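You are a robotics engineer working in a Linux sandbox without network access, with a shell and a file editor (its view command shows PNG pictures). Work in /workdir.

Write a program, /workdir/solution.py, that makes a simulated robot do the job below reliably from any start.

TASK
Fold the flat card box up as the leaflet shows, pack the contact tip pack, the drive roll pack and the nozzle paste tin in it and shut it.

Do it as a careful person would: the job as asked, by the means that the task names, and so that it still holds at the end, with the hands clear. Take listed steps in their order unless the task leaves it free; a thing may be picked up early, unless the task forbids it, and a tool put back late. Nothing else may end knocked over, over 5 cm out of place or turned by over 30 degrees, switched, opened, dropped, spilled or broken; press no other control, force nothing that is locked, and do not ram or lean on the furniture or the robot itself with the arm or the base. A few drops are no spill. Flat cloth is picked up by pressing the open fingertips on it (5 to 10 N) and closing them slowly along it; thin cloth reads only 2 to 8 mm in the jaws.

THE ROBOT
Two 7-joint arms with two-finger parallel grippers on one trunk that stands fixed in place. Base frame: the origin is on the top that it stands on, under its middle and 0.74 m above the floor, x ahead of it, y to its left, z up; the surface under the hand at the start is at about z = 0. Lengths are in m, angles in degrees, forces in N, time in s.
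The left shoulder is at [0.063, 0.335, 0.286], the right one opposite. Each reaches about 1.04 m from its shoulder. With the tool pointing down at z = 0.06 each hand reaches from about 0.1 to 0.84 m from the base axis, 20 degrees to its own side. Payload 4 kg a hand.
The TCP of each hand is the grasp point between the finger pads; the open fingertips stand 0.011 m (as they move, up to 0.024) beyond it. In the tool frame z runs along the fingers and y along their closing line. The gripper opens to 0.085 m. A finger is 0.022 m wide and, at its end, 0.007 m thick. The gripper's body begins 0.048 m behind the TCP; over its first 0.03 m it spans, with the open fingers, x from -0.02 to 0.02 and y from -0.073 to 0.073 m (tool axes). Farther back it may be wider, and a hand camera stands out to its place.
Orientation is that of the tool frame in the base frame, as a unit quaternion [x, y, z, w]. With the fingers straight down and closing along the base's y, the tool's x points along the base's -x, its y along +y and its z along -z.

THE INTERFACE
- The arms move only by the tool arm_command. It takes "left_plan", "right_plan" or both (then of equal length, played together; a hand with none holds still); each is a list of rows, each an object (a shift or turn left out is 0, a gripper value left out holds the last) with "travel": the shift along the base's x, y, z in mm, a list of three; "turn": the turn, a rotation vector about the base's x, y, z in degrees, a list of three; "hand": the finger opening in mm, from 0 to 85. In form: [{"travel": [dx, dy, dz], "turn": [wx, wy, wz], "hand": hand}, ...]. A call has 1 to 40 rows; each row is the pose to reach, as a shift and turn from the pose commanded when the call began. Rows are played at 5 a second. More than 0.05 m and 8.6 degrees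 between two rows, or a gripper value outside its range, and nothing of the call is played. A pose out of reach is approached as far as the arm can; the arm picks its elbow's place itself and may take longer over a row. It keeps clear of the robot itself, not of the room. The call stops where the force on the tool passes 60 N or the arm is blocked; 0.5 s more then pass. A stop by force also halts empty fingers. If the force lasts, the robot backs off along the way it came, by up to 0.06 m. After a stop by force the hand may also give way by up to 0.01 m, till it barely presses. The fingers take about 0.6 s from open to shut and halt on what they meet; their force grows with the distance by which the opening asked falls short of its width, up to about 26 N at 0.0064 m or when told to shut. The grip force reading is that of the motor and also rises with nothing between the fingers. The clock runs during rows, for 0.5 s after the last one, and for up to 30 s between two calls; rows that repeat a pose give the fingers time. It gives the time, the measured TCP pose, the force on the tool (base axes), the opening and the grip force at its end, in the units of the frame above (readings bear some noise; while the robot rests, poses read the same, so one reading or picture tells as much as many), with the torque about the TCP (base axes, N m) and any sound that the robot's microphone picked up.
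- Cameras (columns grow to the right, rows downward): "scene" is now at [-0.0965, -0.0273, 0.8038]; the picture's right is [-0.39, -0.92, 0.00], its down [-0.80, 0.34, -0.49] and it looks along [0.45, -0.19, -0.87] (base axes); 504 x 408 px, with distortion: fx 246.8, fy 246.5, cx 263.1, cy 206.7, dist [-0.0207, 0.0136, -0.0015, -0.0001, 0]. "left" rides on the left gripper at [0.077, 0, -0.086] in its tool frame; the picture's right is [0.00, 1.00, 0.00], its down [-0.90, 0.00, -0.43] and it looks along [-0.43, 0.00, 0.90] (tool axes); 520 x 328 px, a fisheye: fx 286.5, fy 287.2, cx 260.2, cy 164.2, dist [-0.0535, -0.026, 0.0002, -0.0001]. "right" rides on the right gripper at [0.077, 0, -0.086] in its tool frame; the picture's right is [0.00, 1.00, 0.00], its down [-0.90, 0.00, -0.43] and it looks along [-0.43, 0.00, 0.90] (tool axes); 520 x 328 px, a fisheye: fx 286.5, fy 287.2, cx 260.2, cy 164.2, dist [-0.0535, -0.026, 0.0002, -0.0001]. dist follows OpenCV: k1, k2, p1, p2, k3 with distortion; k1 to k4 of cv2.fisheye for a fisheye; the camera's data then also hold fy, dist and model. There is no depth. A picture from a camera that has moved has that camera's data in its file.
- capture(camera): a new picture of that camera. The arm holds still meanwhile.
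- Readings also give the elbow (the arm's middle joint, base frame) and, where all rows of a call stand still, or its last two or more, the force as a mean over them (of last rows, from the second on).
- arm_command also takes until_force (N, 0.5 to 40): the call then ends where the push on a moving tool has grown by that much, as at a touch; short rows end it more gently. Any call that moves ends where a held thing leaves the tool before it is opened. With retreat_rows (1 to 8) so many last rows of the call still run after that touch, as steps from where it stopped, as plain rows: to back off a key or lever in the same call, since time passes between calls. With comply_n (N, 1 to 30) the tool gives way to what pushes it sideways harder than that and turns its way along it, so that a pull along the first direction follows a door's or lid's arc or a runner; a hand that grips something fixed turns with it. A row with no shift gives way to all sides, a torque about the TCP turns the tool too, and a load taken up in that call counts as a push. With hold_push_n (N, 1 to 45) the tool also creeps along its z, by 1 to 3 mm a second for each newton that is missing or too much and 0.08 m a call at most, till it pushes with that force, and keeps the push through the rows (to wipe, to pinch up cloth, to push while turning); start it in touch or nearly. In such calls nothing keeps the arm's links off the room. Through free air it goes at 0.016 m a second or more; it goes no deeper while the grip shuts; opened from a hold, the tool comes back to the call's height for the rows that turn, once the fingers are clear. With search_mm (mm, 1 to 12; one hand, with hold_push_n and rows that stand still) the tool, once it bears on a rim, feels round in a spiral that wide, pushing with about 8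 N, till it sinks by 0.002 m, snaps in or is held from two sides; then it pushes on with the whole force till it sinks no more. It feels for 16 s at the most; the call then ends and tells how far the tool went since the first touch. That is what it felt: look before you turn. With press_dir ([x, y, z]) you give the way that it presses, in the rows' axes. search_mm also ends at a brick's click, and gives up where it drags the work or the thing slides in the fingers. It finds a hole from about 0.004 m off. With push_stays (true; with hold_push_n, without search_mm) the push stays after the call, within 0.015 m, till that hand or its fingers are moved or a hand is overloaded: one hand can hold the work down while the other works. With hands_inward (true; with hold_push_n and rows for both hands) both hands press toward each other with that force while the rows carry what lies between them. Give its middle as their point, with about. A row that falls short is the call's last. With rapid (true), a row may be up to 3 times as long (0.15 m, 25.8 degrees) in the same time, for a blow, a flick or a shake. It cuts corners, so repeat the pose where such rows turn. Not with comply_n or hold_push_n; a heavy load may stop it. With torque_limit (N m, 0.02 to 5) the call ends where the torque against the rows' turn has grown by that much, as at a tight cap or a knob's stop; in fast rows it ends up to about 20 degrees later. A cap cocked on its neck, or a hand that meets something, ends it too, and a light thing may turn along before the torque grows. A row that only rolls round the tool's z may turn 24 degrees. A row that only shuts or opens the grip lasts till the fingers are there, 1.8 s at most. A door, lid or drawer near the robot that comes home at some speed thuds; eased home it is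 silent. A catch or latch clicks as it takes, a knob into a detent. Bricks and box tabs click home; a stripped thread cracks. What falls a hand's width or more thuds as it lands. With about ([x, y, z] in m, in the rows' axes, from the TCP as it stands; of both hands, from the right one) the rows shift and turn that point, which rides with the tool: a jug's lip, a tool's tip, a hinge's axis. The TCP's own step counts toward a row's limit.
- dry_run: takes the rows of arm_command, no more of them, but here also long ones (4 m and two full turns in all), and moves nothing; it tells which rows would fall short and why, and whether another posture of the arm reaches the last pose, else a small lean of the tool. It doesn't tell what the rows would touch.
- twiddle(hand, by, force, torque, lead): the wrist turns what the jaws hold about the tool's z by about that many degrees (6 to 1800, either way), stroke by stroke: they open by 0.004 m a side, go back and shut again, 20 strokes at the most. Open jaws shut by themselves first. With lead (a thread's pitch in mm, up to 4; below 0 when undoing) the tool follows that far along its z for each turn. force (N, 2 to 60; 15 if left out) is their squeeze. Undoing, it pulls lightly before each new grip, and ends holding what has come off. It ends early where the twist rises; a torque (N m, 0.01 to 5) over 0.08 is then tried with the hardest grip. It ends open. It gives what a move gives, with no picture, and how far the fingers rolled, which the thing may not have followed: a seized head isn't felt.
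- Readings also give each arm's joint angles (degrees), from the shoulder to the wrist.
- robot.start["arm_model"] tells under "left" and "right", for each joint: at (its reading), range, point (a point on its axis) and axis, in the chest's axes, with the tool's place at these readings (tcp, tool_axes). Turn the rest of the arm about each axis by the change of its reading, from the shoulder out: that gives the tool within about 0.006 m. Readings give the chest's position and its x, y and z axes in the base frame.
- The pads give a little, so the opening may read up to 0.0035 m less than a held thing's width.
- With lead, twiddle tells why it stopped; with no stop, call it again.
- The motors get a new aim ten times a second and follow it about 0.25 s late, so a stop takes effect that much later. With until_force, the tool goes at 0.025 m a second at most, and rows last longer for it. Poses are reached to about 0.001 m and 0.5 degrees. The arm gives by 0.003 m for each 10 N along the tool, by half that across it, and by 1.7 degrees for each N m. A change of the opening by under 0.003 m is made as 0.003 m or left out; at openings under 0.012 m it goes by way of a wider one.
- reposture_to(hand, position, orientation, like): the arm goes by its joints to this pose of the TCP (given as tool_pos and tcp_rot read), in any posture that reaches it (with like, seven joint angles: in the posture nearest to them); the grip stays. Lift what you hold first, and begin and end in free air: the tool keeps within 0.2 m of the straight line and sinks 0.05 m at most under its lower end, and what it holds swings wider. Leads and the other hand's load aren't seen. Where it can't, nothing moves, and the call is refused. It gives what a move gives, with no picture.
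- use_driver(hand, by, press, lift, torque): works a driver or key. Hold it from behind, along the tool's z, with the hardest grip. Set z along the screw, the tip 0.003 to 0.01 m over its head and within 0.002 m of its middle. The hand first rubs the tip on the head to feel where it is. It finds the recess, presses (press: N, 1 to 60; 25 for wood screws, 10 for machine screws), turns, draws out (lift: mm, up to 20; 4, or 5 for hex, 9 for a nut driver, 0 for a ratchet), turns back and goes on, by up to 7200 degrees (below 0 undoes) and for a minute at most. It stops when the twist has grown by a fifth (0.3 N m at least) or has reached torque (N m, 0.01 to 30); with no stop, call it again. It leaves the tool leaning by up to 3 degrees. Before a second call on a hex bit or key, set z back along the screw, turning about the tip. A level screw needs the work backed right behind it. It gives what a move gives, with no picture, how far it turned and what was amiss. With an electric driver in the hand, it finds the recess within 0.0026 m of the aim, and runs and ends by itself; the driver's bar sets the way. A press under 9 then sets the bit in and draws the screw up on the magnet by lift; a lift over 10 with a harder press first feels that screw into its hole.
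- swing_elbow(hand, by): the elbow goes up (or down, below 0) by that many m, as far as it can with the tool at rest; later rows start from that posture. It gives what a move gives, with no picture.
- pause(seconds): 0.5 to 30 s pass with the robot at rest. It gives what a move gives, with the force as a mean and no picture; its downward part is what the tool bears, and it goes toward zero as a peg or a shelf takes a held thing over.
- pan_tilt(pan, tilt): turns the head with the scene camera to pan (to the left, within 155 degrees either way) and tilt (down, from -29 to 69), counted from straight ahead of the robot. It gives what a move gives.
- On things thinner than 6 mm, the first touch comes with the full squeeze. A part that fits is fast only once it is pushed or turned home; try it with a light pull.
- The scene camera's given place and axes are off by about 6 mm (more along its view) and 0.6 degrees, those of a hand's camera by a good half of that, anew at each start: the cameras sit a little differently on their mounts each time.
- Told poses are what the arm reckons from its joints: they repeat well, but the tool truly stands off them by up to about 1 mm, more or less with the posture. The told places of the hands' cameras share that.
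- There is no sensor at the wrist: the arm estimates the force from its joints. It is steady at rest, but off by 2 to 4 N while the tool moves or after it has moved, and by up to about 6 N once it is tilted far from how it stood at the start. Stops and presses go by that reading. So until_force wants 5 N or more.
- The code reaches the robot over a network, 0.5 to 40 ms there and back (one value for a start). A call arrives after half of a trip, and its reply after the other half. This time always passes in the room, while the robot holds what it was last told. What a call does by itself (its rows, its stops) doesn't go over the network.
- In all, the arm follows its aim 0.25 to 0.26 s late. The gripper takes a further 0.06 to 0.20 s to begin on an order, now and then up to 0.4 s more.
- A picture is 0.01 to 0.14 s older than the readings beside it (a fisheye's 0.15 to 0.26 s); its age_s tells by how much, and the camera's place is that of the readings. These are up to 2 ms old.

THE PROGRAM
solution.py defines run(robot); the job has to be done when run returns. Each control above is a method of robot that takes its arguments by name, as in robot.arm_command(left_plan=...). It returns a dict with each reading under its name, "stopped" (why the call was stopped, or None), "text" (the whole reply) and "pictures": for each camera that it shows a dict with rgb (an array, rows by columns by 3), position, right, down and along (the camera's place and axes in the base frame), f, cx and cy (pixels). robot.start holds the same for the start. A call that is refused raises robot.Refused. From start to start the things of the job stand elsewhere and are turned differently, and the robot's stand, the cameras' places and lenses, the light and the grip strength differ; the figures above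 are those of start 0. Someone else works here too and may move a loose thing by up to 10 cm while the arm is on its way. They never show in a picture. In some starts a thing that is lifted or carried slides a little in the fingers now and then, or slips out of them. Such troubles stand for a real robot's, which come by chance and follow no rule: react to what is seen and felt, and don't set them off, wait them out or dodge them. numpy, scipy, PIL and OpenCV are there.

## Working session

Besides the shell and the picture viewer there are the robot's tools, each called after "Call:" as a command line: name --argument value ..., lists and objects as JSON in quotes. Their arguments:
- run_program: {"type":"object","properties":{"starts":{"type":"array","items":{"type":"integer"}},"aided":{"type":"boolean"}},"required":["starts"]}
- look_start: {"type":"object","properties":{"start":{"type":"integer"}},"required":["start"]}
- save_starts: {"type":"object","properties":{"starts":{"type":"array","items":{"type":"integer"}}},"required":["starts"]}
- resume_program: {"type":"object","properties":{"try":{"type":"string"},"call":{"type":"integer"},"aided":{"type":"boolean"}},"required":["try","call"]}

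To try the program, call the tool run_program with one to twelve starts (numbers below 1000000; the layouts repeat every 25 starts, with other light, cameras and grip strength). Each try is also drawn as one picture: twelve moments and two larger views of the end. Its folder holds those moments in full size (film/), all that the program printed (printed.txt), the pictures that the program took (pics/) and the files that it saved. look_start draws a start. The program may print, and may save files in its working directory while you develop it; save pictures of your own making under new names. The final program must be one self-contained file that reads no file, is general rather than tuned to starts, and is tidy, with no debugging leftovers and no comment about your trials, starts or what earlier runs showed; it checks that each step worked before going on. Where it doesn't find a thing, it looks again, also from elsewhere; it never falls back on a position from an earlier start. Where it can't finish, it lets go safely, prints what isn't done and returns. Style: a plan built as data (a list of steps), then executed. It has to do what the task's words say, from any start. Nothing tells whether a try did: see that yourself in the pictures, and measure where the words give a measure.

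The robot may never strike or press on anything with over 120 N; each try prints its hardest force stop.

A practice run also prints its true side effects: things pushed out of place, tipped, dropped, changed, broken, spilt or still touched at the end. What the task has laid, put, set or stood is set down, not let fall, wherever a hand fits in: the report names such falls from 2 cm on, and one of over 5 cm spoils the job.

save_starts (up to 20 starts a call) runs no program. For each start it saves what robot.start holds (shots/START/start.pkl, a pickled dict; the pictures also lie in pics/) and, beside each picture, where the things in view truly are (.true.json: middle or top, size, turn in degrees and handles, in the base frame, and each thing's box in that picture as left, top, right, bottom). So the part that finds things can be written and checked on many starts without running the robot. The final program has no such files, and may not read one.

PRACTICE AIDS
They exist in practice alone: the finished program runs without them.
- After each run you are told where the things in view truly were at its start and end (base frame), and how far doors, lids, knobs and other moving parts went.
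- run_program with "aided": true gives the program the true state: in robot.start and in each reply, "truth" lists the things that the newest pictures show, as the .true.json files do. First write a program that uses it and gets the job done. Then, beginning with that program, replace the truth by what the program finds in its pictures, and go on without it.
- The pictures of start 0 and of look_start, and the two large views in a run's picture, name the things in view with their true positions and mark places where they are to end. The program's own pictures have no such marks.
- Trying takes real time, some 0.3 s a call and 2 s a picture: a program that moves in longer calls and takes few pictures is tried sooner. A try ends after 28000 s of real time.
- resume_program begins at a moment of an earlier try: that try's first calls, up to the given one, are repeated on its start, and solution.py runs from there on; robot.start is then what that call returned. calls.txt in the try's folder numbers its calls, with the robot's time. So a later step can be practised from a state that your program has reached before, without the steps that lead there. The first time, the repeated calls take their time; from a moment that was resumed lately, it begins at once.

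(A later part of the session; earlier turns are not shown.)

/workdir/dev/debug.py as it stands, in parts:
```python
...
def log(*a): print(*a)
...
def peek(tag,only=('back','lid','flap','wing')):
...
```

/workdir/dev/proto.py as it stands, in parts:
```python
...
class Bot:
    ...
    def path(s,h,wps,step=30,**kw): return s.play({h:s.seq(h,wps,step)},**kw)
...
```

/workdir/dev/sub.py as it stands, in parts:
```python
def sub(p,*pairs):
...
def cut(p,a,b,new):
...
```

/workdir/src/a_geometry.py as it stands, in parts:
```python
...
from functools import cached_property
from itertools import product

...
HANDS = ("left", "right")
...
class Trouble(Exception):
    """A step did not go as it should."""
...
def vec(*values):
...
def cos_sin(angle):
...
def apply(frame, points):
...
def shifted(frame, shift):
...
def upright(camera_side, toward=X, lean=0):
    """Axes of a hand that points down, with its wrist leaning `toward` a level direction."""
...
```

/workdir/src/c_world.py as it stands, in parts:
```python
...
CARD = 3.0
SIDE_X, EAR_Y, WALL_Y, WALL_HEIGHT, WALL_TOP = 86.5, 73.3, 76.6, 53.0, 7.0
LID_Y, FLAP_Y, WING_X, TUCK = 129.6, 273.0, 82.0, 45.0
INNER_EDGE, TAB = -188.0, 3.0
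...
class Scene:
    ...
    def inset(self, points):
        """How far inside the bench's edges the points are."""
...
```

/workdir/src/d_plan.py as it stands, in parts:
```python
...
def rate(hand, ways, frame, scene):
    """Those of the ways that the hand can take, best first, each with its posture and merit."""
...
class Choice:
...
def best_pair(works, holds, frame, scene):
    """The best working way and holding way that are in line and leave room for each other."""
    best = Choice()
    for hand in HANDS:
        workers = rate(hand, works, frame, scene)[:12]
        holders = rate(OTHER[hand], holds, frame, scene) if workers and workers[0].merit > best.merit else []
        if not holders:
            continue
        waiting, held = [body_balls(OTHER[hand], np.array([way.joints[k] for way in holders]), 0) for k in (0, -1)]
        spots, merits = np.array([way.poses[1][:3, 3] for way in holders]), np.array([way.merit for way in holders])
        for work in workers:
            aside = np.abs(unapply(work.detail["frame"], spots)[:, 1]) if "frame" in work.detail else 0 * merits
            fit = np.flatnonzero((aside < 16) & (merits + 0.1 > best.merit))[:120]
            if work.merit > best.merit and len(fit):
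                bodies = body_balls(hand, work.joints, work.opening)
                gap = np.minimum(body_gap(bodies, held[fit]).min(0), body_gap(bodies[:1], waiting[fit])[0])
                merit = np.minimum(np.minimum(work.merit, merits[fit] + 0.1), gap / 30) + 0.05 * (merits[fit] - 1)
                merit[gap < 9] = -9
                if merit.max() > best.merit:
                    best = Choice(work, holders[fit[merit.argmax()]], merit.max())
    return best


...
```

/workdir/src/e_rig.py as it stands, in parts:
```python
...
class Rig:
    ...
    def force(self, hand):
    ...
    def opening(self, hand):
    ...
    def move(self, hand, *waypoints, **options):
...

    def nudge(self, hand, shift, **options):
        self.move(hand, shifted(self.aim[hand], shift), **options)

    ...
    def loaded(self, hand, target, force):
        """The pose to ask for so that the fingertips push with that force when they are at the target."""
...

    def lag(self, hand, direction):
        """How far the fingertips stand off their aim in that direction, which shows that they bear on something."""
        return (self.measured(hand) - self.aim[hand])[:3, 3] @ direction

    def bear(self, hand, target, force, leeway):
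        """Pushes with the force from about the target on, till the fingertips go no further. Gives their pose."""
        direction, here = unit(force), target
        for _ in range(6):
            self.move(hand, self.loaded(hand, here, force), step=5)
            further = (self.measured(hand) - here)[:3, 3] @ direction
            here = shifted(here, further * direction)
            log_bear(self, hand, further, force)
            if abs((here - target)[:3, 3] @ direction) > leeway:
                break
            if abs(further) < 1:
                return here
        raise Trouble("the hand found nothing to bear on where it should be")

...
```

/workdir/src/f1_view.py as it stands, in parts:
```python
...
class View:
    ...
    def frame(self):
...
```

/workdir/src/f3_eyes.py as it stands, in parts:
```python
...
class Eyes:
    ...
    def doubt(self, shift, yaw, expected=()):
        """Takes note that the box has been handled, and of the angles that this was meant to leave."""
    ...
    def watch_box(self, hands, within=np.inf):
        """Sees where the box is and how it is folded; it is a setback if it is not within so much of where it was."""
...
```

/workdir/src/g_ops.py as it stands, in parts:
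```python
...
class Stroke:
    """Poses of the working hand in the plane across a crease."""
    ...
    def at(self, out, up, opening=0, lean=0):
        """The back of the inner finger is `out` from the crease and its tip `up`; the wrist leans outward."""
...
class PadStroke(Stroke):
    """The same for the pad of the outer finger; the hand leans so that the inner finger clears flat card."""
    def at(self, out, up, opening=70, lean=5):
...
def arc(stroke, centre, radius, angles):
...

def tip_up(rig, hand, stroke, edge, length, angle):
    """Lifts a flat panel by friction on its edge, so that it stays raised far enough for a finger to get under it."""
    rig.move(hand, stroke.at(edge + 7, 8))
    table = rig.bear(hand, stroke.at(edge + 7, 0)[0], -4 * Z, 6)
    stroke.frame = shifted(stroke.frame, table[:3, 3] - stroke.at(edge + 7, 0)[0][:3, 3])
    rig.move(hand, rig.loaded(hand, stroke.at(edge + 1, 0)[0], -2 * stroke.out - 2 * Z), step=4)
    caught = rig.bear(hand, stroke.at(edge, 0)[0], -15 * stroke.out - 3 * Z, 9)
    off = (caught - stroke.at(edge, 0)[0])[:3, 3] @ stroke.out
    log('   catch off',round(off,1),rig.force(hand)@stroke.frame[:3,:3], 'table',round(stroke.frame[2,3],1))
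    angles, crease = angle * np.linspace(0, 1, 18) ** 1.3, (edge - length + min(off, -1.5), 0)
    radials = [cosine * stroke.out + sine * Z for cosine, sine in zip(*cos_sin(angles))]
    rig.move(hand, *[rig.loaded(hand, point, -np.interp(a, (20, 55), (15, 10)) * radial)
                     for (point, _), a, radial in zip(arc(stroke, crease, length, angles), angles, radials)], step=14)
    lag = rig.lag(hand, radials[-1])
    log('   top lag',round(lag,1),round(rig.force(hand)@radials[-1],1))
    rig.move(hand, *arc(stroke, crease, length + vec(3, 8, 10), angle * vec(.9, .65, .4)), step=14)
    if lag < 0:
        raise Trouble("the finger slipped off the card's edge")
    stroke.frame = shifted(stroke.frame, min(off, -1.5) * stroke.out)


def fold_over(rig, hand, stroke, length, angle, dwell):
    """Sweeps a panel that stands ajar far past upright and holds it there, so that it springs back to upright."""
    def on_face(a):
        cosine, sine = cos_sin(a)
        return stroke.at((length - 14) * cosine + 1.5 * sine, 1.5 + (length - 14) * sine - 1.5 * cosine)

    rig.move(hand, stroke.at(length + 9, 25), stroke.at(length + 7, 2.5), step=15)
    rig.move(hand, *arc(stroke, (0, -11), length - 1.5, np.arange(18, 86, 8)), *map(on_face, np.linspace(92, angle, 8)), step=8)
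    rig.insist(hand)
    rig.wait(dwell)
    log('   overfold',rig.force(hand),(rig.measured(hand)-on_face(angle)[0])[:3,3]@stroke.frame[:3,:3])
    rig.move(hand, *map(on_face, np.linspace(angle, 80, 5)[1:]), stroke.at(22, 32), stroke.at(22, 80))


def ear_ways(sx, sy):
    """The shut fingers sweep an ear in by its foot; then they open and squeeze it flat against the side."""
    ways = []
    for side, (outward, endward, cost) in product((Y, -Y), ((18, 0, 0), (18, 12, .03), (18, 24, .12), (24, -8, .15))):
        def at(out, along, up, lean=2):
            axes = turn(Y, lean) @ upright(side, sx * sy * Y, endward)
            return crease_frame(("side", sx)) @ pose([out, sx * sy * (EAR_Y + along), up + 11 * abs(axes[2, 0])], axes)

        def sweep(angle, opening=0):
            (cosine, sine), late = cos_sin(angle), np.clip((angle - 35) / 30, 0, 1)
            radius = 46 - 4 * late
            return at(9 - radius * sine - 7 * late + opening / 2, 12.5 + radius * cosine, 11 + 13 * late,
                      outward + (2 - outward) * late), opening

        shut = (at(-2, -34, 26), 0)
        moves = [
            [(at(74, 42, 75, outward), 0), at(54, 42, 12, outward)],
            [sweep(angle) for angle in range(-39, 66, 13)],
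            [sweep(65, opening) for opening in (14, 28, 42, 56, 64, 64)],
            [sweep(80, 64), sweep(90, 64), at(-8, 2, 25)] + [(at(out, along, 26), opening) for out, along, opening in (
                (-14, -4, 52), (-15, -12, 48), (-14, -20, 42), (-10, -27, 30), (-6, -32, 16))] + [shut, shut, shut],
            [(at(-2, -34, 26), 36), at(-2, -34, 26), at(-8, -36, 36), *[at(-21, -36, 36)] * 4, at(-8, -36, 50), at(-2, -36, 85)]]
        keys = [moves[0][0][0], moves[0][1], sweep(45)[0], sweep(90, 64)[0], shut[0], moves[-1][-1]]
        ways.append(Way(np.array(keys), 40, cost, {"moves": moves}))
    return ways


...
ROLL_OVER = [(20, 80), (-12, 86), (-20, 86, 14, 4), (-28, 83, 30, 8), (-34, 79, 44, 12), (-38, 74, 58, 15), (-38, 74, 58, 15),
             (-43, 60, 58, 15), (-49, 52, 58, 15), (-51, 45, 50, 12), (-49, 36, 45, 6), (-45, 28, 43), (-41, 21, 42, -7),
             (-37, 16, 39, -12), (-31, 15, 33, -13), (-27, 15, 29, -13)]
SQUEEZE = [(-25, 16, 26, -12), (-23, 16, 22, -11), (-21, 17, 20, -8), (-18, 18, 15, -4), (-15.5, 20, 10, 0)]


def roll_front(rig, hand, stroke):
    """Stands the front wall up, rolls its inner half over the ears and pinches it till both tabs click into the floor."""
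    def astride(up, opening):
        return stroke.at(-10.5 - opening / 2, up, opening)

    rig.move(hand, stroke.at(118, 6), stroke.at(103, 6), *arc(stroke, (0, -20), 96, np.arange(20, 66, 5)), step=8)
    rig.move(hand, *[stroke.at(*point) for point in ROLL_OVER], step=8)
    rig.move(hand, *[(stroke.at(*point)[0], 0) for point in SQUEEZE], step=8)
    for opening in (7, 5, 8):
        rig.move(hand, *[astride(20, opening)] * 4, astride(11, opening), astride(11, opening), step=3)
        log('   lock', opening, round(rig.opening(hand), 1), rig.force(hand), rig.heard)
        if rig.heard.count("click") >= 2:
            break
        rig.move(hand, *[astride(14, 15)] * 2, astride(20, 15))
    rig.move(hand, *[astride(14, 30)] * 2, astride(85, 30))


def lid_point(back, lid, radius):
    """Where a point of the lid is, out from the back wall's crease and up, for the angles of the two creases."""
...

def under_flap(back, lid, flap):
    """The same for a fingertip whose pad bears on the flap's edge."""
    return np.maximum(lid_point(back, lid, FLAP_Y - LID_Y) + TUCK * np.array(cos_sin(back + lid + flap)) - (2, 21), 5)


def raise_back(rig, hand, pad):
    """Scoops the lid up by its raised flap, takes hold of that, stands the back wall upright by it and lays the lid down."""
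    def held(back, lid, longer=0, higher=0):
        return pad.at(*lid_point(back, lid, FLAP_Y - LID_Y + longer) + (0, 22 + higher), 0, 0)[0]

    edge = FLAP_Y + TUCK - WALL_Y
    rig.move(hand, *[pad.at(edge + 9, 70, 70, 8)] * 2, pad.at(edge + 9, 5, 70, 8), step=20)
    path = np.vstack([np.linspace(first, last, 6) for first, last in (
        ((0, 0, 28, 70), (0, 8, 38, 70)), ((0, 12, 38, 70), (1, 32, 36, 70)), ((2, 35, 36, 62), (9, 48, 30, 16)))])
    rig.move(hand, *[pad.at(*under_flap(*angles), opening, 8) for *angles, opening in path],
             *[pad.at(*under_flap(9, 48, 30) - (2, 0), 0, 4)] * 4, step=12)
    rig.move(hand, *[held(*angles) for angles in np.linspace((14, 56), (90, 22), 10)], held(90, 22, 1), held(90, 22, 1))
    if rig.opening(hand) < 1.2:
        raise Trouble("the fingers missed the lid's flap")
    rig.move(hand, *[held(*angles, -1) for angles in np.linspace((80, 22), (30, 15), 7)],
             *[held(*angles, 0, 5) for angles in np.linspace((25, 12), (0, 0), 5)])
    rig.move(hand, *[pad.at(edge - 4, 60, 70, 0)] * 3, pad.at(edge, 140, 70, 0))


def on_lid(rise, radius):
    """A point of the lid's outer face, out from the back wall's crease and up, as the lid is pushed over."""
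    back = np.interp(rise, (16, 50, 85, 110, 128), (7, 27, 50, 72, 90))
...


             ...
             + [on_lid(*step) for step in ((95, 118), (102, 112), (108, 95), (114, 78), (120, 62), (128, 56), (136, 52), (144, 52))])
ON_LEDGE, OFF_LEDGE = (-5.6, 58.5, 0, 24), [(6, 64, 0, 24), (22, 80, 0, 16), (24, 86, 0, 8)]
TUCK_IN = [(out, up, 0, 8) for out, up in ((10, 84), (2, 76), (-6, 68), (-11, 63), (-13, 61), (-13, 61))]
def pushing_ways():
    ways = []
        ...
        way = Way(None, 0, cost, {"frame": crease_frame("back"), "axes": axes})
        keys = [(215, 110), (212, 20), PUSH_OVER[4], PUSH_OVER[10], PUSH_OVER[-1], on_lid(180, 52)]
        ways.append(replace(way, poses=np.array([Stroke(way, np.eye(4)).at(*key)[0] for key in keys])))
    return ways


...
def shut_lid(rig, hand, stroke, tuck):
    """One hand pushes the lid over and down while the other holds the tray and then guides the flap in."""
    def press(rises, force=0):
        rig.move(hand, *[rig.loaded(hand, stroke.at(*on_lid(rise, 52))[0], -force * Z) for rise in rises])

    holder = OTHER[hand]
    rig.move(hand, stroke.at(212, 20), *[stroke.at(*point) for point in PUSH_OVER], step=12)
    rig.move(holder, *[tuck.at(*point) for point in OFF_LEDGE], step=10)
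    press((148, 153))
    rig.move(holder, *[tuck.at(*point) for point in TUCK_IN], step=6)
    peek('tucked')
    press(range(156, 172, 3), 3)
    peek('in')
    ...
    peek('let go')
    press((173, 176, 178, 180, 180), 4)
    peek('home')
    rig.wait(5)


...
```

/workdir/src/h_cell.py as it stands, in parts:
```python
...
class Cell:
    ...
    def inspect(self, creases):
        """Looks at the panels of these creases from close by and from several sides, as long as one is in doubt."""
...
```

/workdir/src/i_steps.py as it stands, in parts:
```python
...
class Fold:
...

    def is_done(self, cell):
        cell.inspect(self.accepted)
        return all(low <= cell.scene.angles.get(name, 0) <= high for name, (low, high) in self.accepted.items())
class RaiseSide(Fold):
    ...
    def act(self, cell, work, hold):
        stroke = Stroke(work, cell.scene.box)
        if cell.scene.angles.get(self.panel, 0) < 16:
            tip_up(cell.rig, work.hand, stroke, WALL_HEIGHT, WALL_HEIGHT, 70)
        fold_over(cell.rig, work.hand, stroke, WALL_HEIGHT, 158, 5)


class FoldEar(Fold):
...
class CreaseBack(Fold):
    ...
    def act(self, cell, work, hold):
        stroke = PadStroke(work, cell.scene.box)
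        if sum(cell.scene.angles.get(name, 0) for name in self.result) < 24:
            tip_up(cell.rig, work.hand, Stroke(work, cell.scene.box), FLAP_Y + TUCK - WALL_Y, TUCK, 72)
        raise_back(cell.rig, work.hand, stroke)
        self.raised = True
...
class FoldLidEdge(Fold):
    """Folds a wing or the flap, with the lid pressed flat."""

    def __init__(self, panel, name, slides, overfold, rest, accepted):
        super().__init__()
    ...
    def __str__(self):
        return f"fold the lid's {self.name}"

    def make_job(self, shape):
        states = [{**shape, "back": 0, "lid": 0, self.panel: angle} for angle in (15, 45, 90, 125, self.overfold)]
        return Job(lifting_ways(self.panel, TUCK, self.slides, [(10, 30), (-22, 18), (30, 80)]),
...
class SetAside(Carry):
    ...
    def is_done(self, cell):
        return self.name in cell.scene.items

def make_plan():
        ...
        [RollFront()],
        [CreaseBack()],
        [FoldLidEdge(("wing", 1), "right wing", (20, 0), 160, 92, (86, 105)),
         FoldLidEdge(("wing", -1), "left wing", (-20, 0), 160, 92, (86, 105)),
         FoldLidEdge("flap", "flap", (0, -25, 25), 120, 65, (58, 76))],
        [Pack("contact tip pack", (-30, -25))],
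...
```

View /workdir/pics/v.png

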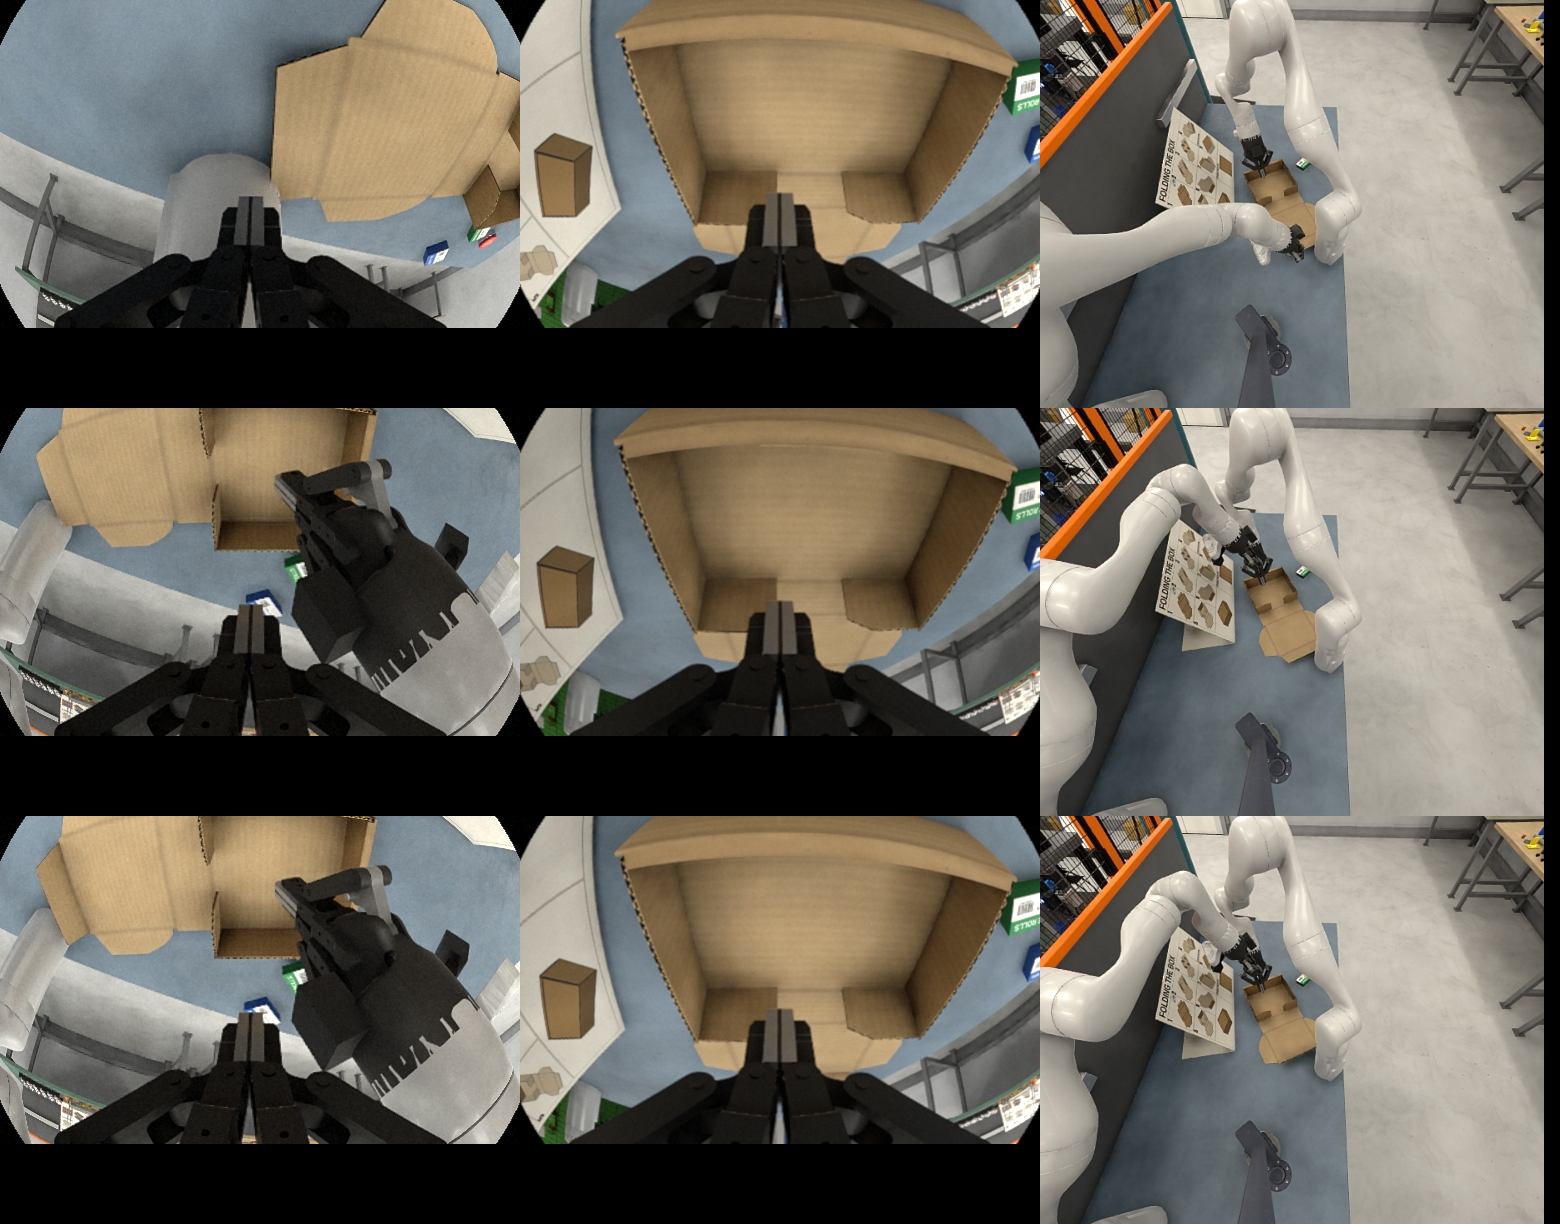

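```bash
cd /workdir
cp -r src src_v2 && cat dev/sub.py && python - <<'EOF'
import sys; sys.path.insert(0,'dev')
from sub import *
G='src/g_ops.py'
cut(G,'def tip_up(','def fold_over(','''def tip_up(rig, hand, stroke, crease, length, first, last):
    """Lifts a panel from one angle to another by friction on its edge, so that it stays ajar for a finger to get behind."""
    edge, height = vec(crease, 0) + length * np.array(cos_sin(first))
    rig.move(hand, stroke.at(edge + 7, 8))
    table = rig.bear(hand, stroke.at(edge + 7, 0)[0], -4 * Z, 6)
    stroke.frame = shifted(stroke.frame, table[:3, 3] - stroke.at(edge + 7, 0)[0][:3, 3])
    rig.move(hand, rig.loaded(hand, stroke.at(edge + 1, 0)[0], -2 * stroke.out - 2 * Z), step=4)
    caught = rig.bear(hand, stroke.at(edge, 0)[0], -15 * stroke.out - 3 * Z, 9)
    off = (caught - stroke.at(edge, 0)[0])[:3, 3] @ stroke.out
    angles, centre = first + (last - first) * np.linspace(0, 1, 18) ** 1.3, (crease + min(off, -1.5), -height)
    radials = [cosine * stroke.out + sine * Z for cosine, sine in zip(*cos_sin(angles))]
    rig.move(hand, *[rig.loaded(hand, point, -np.interp(a, (20, 55), (15, 10)) * radial)
                     for (point, _), a, radial in zip(arc(stroke, centre, length, angles), angles, radials)], step=14)
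    log('   tip up',round(first),'off',round(off,1),'table',round(stroke.frame[2,3],1),'top force',round(rig.force(hand)@radials[-1],1))
    rig.move(hand, *arc(stroke, centre, length + vec(3, 8, 10), first + (last - first) * vec(.9, .65, .4)), step=14)
    rig.move(hand, stroke.at(crease + length + 14, 40), stroke.at(crease + length + 14, 80))


''')
sub(G,('''    """The shut fingers sweep an ear in by its foot; then they open and squeeze it flat against the side."""''',
 '''    """The shut fingers sweep an ear in by its foot, open and squeeze it flat against the side, and then pinch the side upright."""'''),
('''        shut = (at(-2, -34, 26), 0)
''','''        shut, astride = (at(-2, -34, 26), 0), at(-0.5, -36, 26, -1)
'''),
('''at(-8, -36, 50), at(-2, -36, 85)]]''','''at(-8, -36, 50), at(-2, -36, 66)],
            [at(0, -36, 66), astride, *[(astride, 0)] * 4, *[(astride, 30)] * 2, at(0, -36, 85)]]'''),
('''SQUEEZE = [''','''ROLL_AGAIN = [(-34, 105, 80, 22)] * 3 + [(-34, 73, 80, 22), (-46, 70, 70, 22), (-46, 70, 60, 22), (-49, 65, 54, 18), (-53, 58, 50, 15)]
ROLL_DOWN = [(-51, 45, 50, 12), (-49, 36, 45, 6), (-45, 28, 43), (-41, 21, 42, -7), (-37, 16, 39, -12), (-31, 15, 33, -13), (-27, 15, 29, -13)]
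SQUEEZE = ['''),
('''(-43, 60, 58, 15), (-49, 52, 58, 15), (-51, 45, 50, 12), (-49, 36, 45, 6), (-45, 28, 43), (-41, 21, 42, -7),
             (-37, 16, 39, -12), (-31, 15, 33, -13), (-27, 15, 29, -13)]''','''(-43, 60, 58, 15), (-49, 52, 58, 15)]'''),
('''def roll_front(rig, hand, stroke):
    """Stands the front wall up, rolls its inner half over the ears and pinches it till both tabs click into the floor."""''',
'''def roll_front(rig, hand, stroke, curled):
    """Stands the front wall up, rolls its inner half over the ears and pinches it till both tabs click into the floor.

    A wall that is still curled from an earlier attempt is gathered in with the open hand."""'''),
('''    rig.move(hand, stroke.at(118, 6), stroke.at(103, 6), *arc(stroke, (0, -20), 96, np.arange(20, 66, 5)), step=8)
    rig.move(hand, *[stroke.at(*point) for point in ROLL_OVER], step=8)
''','''    if curled:
        rig.move(hand, stroke.at(90, 110))
    else:
        rig.move(hand, stroke.at(118, 6))
        rig.move(hand, stroke.at(103, 6), *arc(stroke, (0, -20), 96, np.arange(20, 66, 5)), step=8)
    peek('wall up',('front','top','inner','side'))
    rig.push(hand, *[stroke.at(*point) for point in (ROLL_AGAIN if curled else ROLL_OVER) + ROLL_DOWN], limit=32)
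    peek('rolled',('front','top','inner','side'))
'''))
cut(G,'def under_flap(','def on_lid(','''def raise_back(rig, hand, pad):
    """Takes hold of the lid by its raised flap, stands the back wall upright by it and lays the lid down again."""
    def held(back, lid, longer=0, higher=0):
        return pad.at(*lid_point(back, lid, FLAP_Y - LID_Y + longer) + (0, 22 + higher), 0, 0)[0]

    crease = FLAP_Y - WALL_Y
    rig.move(hand, *[pad.at(crease + 48, 70, 70, 8)] * 2, pad.at(crease + 48, 8, 70, 8), step=20)
    rig.move(hand, *[pad.at(crease + out, *rest) for out, *rest in ((33, 8, 60, 8), (24, 15, 48, 7), (14, 20, 32, 5), (5, 22, 16, 2))],
             *[(held(0, 0), 0)] * 4, step=6)
    peek('gripped')
    if rig.opening(hand) < 1.2:
        raise Trouble("the fingers missed the lid's flap")
    rig.move(hand, *[held(*angles) for angles in np.vstack([np.linspace((2, 8), (14, 56), 6), np.linspace((22, 52), (90, 22), 9)])],
             held(90, 22, 1), held(90, 22, 1))
    peek('upright')
    rig.move(hand, *[held(*angles, -1) for angles in np.linspace((80, 22), (30, 15), 7)],
             *[held(*angles, 0, 5) for angles in np.linspace((25, 12), (0, 0), 5)])
    rig.move(hand, *[pad.at(crease + 41, 60, 70, 0)] * 3, pad.at(crease + 45, 140, 70, 0))


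''')
cut(G,'def on_lid(','ON_LEDGE, OFF','''def on_lid(back, lid, radius=52):
    """A point of the lid's outer face, out from the back wall's crease and up."""
    return lid_point(back, lid, radius) + CARD / 2 * np.array(cos_sin(back + lid - 90))


# The finger lifts the lid by its end and slides down it while it is upright. From there it drags the back wall
# up first, for the wings would land on the ears if the lid came over before that.
LIFT_LID = [on_lid(back, lid, FLAP_Y - LID_Y + 1.5) - (0, 27) for back, lid in np.linspace((7, 9), (50, 38), 10)]
PUSH_OVER = [(*on_lid(back, lid, radius), 0, lean) for back, lid, radius, lean in (
    (50, 40, 118, 8), (50, 40, 105, 24), (48, 42, 50, 24), (62, 32, 51, 20), (76, 35, 52, 10), (90, 40, 52, 0), (90, 47, 52, 0), (90, 54, 52, 0))]
''')
sub(G,('keys = [(215, 110), (212, 20), PUSH_OVER[4], PUSH_OVER[10], PUSH_OVER[-1], on_lid(180, 52)]','keys = [(215, 110), (212, 20), LIFT_LID[4], LIFT_LID[-1], PUSH_OVER[2], PUSH_OVER[-1], on_lid(90, 90)]'),
('''    def press(rises, force=0):
        rig.move(hand, *[rig.loaded(hand, stroke.at(*on_lid(rise, 52))[0], -force * Z) for rise in rises])
''','''    def press(angles, force=0):
        rig.push(hand, *[rig.loaded(hand, stroke.at(*on_lid(90, lid))[0], -force * Z) for lid in angles])
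'''),
('''    rig.move(hand, stroke.at(212, 20), *[stroke.at(*point) for point in PUSH_OVER], step=12)
''','''    rig.move(hand, *[stroke.at(*point) for point in [(212, 20)] + LIFT_LID], step=12)
    peek('lifted')
    rig.push(hand, *[stroke.at(*point) for point in PUSH_OVER[:3]])
    peek('slid')
    rig.push(hand, *[stroke.at(*point) for point in PUSH_OVER[3:6]])
    peek('swung')
    rig.push(hand, *[stroke.at(*point) for point in PUSH_OVER[6:]])
    peek('over')
'''),
('press((148, 153))','press((58, 63))'),('press(range(156, 172, 3), 3)','press(range(66, 82, 3), 3)'),('press((173, 176, 178, 180, 180), 4)','press((83, 86, 88, 90, 90), 4)'))
E='src/e_rig.py'
cut(E,'    def lag(','    def bear(','')
sub(E,('''    def nudge(self''','''    def push(self, hand, *waypoints, limit=20):
        """Moves the hand slowly against card, which should give way before the force grows by the limit."""
        self.move(hand, *waypoints, step=8, until_force=limit)
        if self.reading["stopped"]:
            raise Trouble("the card did not give way")

    def nudge(self'''))
sub('src/d_plan.py',('''    best = Choice()
    for hand in HANDS:
        workers = rate(hand, works, frame, scene)[:12]''','''    best = Choice()
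    holds = list(compress(holds, scene.inset(apply(frame, np.array([way.poses[1][:3, 3] for way in holds]))) > 40))
    for hand in HANDS if holds else ():
        workers = rate(hand, works, frame, scene)[:12]'''))
sub('src/a_geometry.py',('from itertools import product','from itertools import compress, product'))
I='src/i_steps.py'
sub(I,('''    def is_done(self, cell):
        cell.inspect(self.accepted)''','''    def set_ajar(self, cell, work, creases, crease, length, lift, enough):
        """Tips a panel up till it is seen to stand far enough off the table; the last of the creases is its own."""
        for _ in range(4):
            angle = sum(cell.scene.angles.get(name, 0) for name in creases)
            if angle >= enough:
                return
            tip_up(cell.rig, work.hand, Stroke(work, cell.scene.box), crease, length, angle * (angle > 5), lift)
            cell.eyes.doubt(shift=2, yaw=1, expected={creases[-1]: enough + 8})
            cell.eyes.watch_box(HANDS, within=12)
        raise Trouble("the finger keeps slipping off the card's edge")

    def is_done(self, cell):
        cell.inspect(self.accepted)'''),
('''        stroke = Stroke(work, cell.scene.box)
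        if cell.scene.angles.get(self.panel, 0) < 16:
            tip_up(cell.rig, work.hand, stroke, WALL_HEIGHT, WALL_HEIGHT, 70)
        fold_over(cell.rig, work.hand, stroke, WALL_HEIGHT, 158, 5)''','''        self.set_ajar(cell, work, [self.panel], 0, WALL_HEIGHT, 70, 20)
        fold_over(cell.rig, work.hand, Stroke(work, cell.scene.box), WALL_HEIGHT, 159, 5)'''),
('''        stroke = Stroke(work, cell.scene.box)
        if sum(cell.scene.angles.get(name, 0) for name in self.result) < 16:
            tip_up(cell.rig, work.hand, stroke, -INNER_EDGE - WALL_Y, 55, 84)
            stroke.frame = shifted(stroke.frame, 2.7 * stroke.out)
        cell.rig.heard = ""
        roll_front(cell.rig, work.hand, stroke)''','''        self.set_ajar(cell, work, list(self.result), -INNER_EDGE - WALL_Y - 55, 55, 84, 30)
        cell.rig.heard = ""
        roll_front(cell.rig, work.hand, Stroke(work, cell.scene.box), sum(cell.scene.angles[name] for name in self.result) > 125)'''),
('''        stroke = PadStroke(work, cell.scene.box)
        if sum(cell.scene.angles.get(name, 0) for name in self.result) < 24:
            tip_up(cell.rig, work.hand, Stroke(work, cell.scene.box), FLAP_Y + TUCK - WALL_Y, TUCK, 72)
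        raise_back(cell.rig, work.hand, stroke)''','''        raise_back(cell.rig, work.hand, PadStroke(work, cell.scene.box))'''),
('''        stroke = Stroke(work, cell.scene.box)
        if cell.scene.angles.get(self.panel, 0) < 16:
            tip_up(cell.rig, work.hand, stroke, TUCK, TUCK, 70)
        fold_over(cell.rig, work.hand, stroke, TUCK, self.overfold, 5)''','''        self.set_ajar(cell, work, [self.panel], 0, TUCK, 70, 20)
        fold_over(cell.rig, work.hand, Stroke(work, cell.scene.box), TUCK, self.overfold, 5)'''),
('''        return f"fold the lid's {self.name}"''','''        return self.name'''),
('''        [CreaseBack()],
        [FoldLidEdge(("wing", 1), "right wing", (20, 0), 160, 92, (86, 105)),
         FoldLidEdge(("wing", -1), "left wing", (-20, 0), 160, 92, (86, 105)),
         FoldLidEdge("flap", "flap", (0, -25, 25), 120, 65, (58, 76))],''','''        [FoldLidEdge("bend the lid's flap up as a handle", "flap", (0, -25, 25), 94, 48, (36, 80))],
        [CreaseBack()],
        [FoldLidEdge("fold the lid's right wing", ("wing", 1), (20, 0), 161, 92, (86, 105)),
         FoldLidEdge("fold the lid's left wing", ("wing", -1), (-20, 0), 161, 92, (86, 105)),
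         FoldLidEdge("fold the lid's flap", "flap", (0, -25, 25), 120, 65, (58, 76))],'''),
('def __init__(self, panel, name, slides, overfold, rest, accepted):','def __init__(self, name, panel, slides, overfold, rest, accepted):'),
('for angle in (15, 45, 90, 125, self.overfold)]','for angle in np.linspace(15, self.overfold, 5)]'))
EOF
cat dev/mock.py | sed -n 1,141p
```

```text
def sub(p,*pairs):
    p='/workdir/'+p; s=open(p).read()
    for a,b in pairs:
        assert a in s,(p,a); s=s.replace(a,b)
    open(p,'w').write(s)
def cut(p,a,b,new):
    p='/workdir/'+p; s=open(p).read(); i=s.index(a); j=s.index(b,i+1) if b else len(s)
    open(p,'w').write(s[:i]+new+s[j:])
"""Kinematic stand-in for the robot with a crude renderer. usage: mock.py START [fault ...]"""
import sys, os, pickle, json, numpy as np, time, cv2, types
from scipy.spatial.transform import Rotation as Rot
M=types.ModuleType('sol'); sys.modules['sol']=M; G=M.__dict__; exec(compile(open(os.environ.get('SOL','/workdir/solution.py')).read(),'solution.py','exec'),G)
N=int(sys.argv[1]); FAULTS=dict((f.split('=')[0],f.split('=')[1]) for f in sys.argv[2:]); os.makedirs('/tmp/mock',exist_ok=True)
G['MOCK']='/tmp/mock/states_'+sys.argv[1]; open(G['MOCK']+'.pkl','wb')
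globals().update({k:v for k,v in G.items() if not k.startswith('__') and k not in('print','run')})
BL=eval(open('/workdir/dev/leaflets.txt').read()); rng=np.random.default_rng(N+int(FAULTS.get('seed',0)))
W=Scene(); HELD={}; FLAGS=set()
for f in ('scene','left','right'):
  for t in json.load(open(f'/workdir/shots/{N}/pics/000_{f}.true.json'))['things']:
    if 'centre' not in t: continue
    fr=flat_pose(t['centre'][0]*1000,t['centre'][1]*1000,t.get('yaw',0))
    if t['name']=='flat card box': W.box=fr
    elif t['name']=='leaflet': W.leaflet=fr
    elif t['name'] in ITEMS: W.items[t['name']]=fr
if N in BL: W.leaflet=flat_pose(*BL[N])
if abs(yaw_of(W.box))<120: W.bench=flat_pose(0,0,-45)@flat_pose(304,105,0); W.bench_half=vec(594,353)
else: W.bench=flat_pose(0,0,90)@flat_pose(150*(W.box[1,3]>100),52,0); W.bench_half=vec(550+150*(W.box[1,3]>100),353)
for n in ITEMS:
    while n not in W.items:
        p=apply(W.box,vec(rng.uniform(-200,200),rng.uniform(-450,-250),0))
        if W.distance(p[None]+9*Z)[0]>60 and W.inset(p)>60: W.items[n]=flat_pose(*p[:2],rng.uniform(0,180))
COL=dict(zip(ITEMS,[(30,70,200),(30,150,60),(220,50,50)]))
def render(pic,st):
    v=View.__new__(View); v.lens=pic; v.told=pose(1000*np.array(pic['position']),np.column_stack([pic[k] for k in('right','down','along')])); v.camera=Camera(0); v.trim=pic['err']; eye=v.frame[:3,3]
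    h,w=pic['rgb'].shape[:2]; im=np.full((2*h,2*w,3),170,np.uint8); polys=[]
    def paint(P,c):
        P=np.vstack([np.linspace(a,b,int(norm(b-a)/12)+1,endpoint=False) for a,b in zip(P,np.roll(P,-1,0))]); L=unapply(v.frame,P); r=np.hypot(L[:,0],L[:,1]); a=np.arctan2(r,L[:,2])
        if a.min()>1.01 and len(P)<60: return
        a=np.minimum(a,1.01); L=np.column_stack([L[:,:2]/r[:,None]*np.sin(a)[:,None],np.cos(a)])*500
        cv2.fillPoly(im,[((v.project(apply(v.frame,L))*2+.5)*16).astype(np.int32)],tuple(map(float,c)),shift=4)
    def prism(F,O,z0,z1,c):
        lo,hi=[apply(F,O*vec(1,1,0)+z*Z) for z in(z0,z1)]; mid=(lo.mean(0)+hi.mean(0))/2
        for P in [lo,hi]+[np.array([lo[k-1],lo[k],hi[k],hi[k-1]]) for k in range(len(O))]:
            n=unit(np.cross(P[1]-P[0],P[2]-P[0])); n*=np.sign(n@(P.mean(0)-mid))
            if n@(eye-P[0])>0: polys.append((norm(P.mean(0)-eye)+1000*(P[:,2].max()<3.5),P,np.array(c)*(.62+.3*n[2]+.08*n[0])))
    sq=np.array([(-1,-1,0),(1,-1,0),(1,1,0),(-1,1,0)],float); hx,hy=W.bench_half
    paint(apply(W.bench,np.array([(-hx,hy,0),(hx,hy,0),(hx,hy,300),(-hx,hy,300)])),(70,70,70))
    for x in np.linspace(-hx,hx,9)[:-1]:
        for y in np.linspace(-hy,hy,5)[:-1]:
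            c=apply(W.bench,vec(x+hx/8,y+hy/4,0))
            if unit(c-eye)@v.frame[:3,2]>.1: paint(apply(W.bench,sq*vec(hx/8+.5,hy/4+.5,0)+vec(x+hx/8,y+hy/4,0)),(112,128,142))
    F=panel_frames(W.angles)
    for n,p in PANELS.items(): prism(W.box@F[n],p.outline,0,3,(205,176,133))
    for n,f in W.items.items():
        it=ITEMS[n]; prism(f,item_points(it,0,0) if it.round else sq*it.size/2,it.bright_from,it.size[2],COL[n])
    polys.append((norm(apply(W.leaflet,120*Z)-eye),apply(W.leaflet,LEAFLET_FACE),(205,200,188)))
    for _,P,c in sorted(polys,key=lambda p:-p[0]): paint(P,c)
    im=cv2.resize(im,(w,h),interpolation=cv2.INTER_AREA); v.light=im[...,0]
    for hd in HANDS:
        k=np.r_[:10] if hd==pic['cam'] else np.r_[:len(BALL_RADII)]; im[v.covered(v.ball_rims(body_balls(hd,np.array(st[hd+'_joint angles']),st[hd+'_gripper_width']*1000)[k],BALL_RADII[k]-3))]=60
    im[v.covered(v.ball_rims(TRUNK_BALLS[:,:3],TRUNK_BALLS[:,3]))]=50
    return im
TNAME={v:k for k,v in G.get('TN',{}).items()}
def truth():
    T=[dict(name=n,centre=f[:3,3]/1000,yaw=yaw_of(f),tilt=0) for n,f in [('flat card box',W.box),*W.items.items()]]
    return T+[dict(name='flat card box '+TNAME[k],centre=[0,0,0],now=W.angles.get(k,0)) for k in TNAME]
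def shove(fr,others):
    for _ in range(200):
        new=shifted(fr,turn(Z,rng.uniform(0,360))@vec(rng.uniform(50,100),0,0))
        if others(new): return new
    return fr
class Mock:
    class Refused(Exception): pass
    def __init__(s,n):
        s.start=pickle.load(open(f'/workdir/shots/{n}/start.pkl','rb')); s.st={k:v for k,v in s.start.items()}; s.n=0; s.t=0; s.pt=s.start['head pan, tilt']; s.moves=0
        s.err={c:small_move(rng.normal(size=6)*np.repeat((4,.4) if c=='scene' else (2,.2),3)) for c in('scene',*HANDS)}
    def reply(s,text=''):
        s.n+=1; o=dict(s.st); o.update(stopped=None,text=text,clock=round(s.t,1)); return o
    def tip(s,h):
        R=Rot.from_quat(s.st[h+'_tcp_rot']).as_matrix(); return pose(np.array(s.st[h+'_tool_pos'])*1000+24*R[:,2],R)
    def put(s,h,p,R,like=None):
        T=pose(np.array(p)*1000+24*R[:,2],R); q=nearest_posture(h,T,np.array(like if like is not None else s.st[h+'_joint angles']))
        m=np.minimum(q-JOINT_LOW,JOINT_HIGH-q).min()
        if m<2 or inverse(h,T)[2]<2: print('REACH',s.n+1,h,np.round(p,3),round(m),file=sys.stderr)
        s.st[h+'_tool_pos']=list(p); s.st[h+'_tcp_rot']=Rot.from_matrix(R).as_quat().tolist(); s.st[h+'_joint angles']=q
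        if h in HELD: W.items[HELD[h][0]]=T@HELD[h][1]
    def drop(s,h):
        n=HELD.pop(h)[0]; f=W.items[n]; W.items[n]=pose([*f[:2,3],3*(W.box_distance(f[None,:3,3]*vec(1,1,0)+4*Z)[0]<2)],turn(Z,yaw_of(f))); s.st[h+'_finger_force']=0
    def hand(s,h,w):
        if w==0 and h not in HELD and 'fold' not in FLAGS and s.st[h+'_gripper_width']>.045:
            for n,f in W.items.items():
                if norm(f[:3,3]-s.tip(h)[:3,3])<20: HELD[h]=(n,np.linalg.inv(s.tip(h))@f); s.st[h+'_finger_force']=26
        if w>0 and h in HELD: s.drop(h)
        s.st[h+'_gripper_width']=(ITEMS[HELD[h][0]].size[1] if h in HELD else w or 2.9*('flap' in FLAGS and s.tip(h)[2,3]>60))/1000
    def arm_command(s,**k):
        for h in HANDS:
            rows=k.get(h+'_plan')
            if not rows: continue
            p=np.array(s.st[h+'_tool_pos']); R=Rot.from_quat(s.st[h+'_tcp_rot']).as_matrix(); last=np.zeros(3); assert len(rows)<=40
            for i,r in enumerate(rows):
                t=np.array(r.get('travel',[0,0,0])); assert np.linalg.norm(t-last)<=50.01; last=t; assert 0<=r.get('hand',0)<=85
                if i%3==0 or i==len(rows)-1: s.put(h,p+t/1000,Rot.from_rotvec(np.radians(r.get('turn',[0,0,0]))).as_matrix()@R)
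                if 'hand' in r: s.hand(h,r['hand'])
            s.t+=.5+.2*len(rows)
        return s.reply('heard: click, click' if 'click' in FLAGS and any(r.get('hand')==7 for h in HANDS for r in k.get(h+'_plan',[])) else '')
    def reposture_to(s,hand,position,orientation,like=None):
        s.t+=1+np.abs(np.array(like)-s.st[hand+'_joint angles']).max()/30; s.put(hand,position,Rot.from_quat(orientation).as_matrix(),like)
        if hand in HELD and rng.random()<float(FAULTS.get('slip',0)): print('FAULT slip',HELD[hand][0]); s.drop(hand); s.st[hand+'_gripper_width']=0
        if rng.random()<float(FAULTS.get('box',0)):
            inside={n:np.linalg.inv(W.box)@f for n,f in W.items.items() if np.abs(unapply(W.box,f[:3,3])).max()<80}; V=replace(W,items={n:f for n,f in W.items.items() if n not in inside})
            W.box=shove(W.box,lambda b:V.distance(apply(b,card_points(W.angles)),card=True).min()>5 and W.inset(apply(b,FOOTING)).min()>20); W.items.update({n:W.box@f for n,f in inside.items()}); print('FAULT box')
        for n,f in W.items.items():
            if rng.random()<float(FAULTS.get('item',0)) and W.box_distance(f[None,:3,3])[0]>10 and f[2,3]<1:
                V=replace(W,items={k:x for k,x in W.items.items() if k!=n}); W.items[n]=shove(f,lambda g:min(V.distance(g[None,:3,3]+9*Z)[0],V.box_distance(g[None,:3,3])[0],V.inset(g[:3,3]))>50); print('FAULT item',n)
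        return s.reply()
    def pause(s,seconds): assert .5<=seconds<=30; s.t+=seconds; return s.reply()
    def pan_tilt(s,pan,tilt): assert abs(pan)<=155 and -29<=tilt<=69; s.pt=(pan,tilt); return s.reply()
    def capture(s,camera):
        pic=dict(s.start['pictures'][camera],cam=camera,err=s.err[camera])
        if camera=='scene':
            R=turn(Z,s.pt[0])@turn(Y,s.pt[1]); F=pose(vec(-160,0,800)+turn(Z,s.pt[0])@vec(69,0,4),R@np.column_stack([-Y,-Z,X]))
        else: a=unit(LENS_AXIS); F=s.tip(camera)@pose(LENS_PLACE,np.column_stack([Y,np.cross(a,Y),a]))
        pic.update(position=F[:3,3]/1000,right=F[:3,0],down=F[:3,1],along=F[:3,2]); pic['rgb']=render(pic,s.st); s.n+=1
        if 'dump' in FAULTS: cv2.imwrite(f'/tmp/mock/pic_{s.n}_{camera}.png',pic['rgb'][...,::-1])
        return dict(pictures={camera:pic},truth=truth(),text='',stopped=None)
Rig.bear=lambda s,h,t,f,l: s.move(h,s.loaded(h,t,f)) or t
Rig.lag=lambda s,h,d: 5.
def hook(cls):
    act=cls.act
    def new(s,cell,work,hold):
        e=apart(cell.scene.box,W.box); fail=rng.random()<float(FAULTS.get('fold',0)) or e[0]>8
        if e[0]>4 or e[1]>2: print('BAD BOX',np.round(e,1))
        FLAGS.update(['fold']+['flap']*(cls is CreaseBack and not fail)+['click']*(cls is RollFront and not fail))
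        try: act(s,cell,work,hold)
        finally: FLAGS.clear()
        if fail: return print('FAULT fold',s)
        W.angles.update({k:v+rng.uniform(-1,2) for k,v in s.result.items()}); W.box=W.box@flat_pose(*rng.normal(0,1.5,2),rng.normal(0,.5))
    cls.act=new
for c in Fold.__subclasses__(): hook(c)
for name,sd in(('slide_by_wall',2),('drag_flat',10)):
    def new(rig,hand,grip,start,goal,old=G[name],sd=sd):
        FLAGS.add('fold'); old(rig,hand,grip,start,goal); FLAGS.clear(); b=goal@flat_pose(*rng.normal(0,sd,2),rng.normal(0,sd/4))
        for n,f in W.items.items():
            if np.abs(unapply(W.box,f[:3,3])).max()<80: W.items[n]=b@np.linalg.inv(W.box)@f
        W.box=b
    G[name]=new
if __name__=='__main__':
    m=Mock(N); t=time.time(); G['run'](m)
    print('mock ok',m.n,'calls',round(m.t),'s; cpu',round(time.time()-t),'inside',sum(np.abs(unapply(W.box,f[:3,3])).max()<70 for f in W.items.values()))
```

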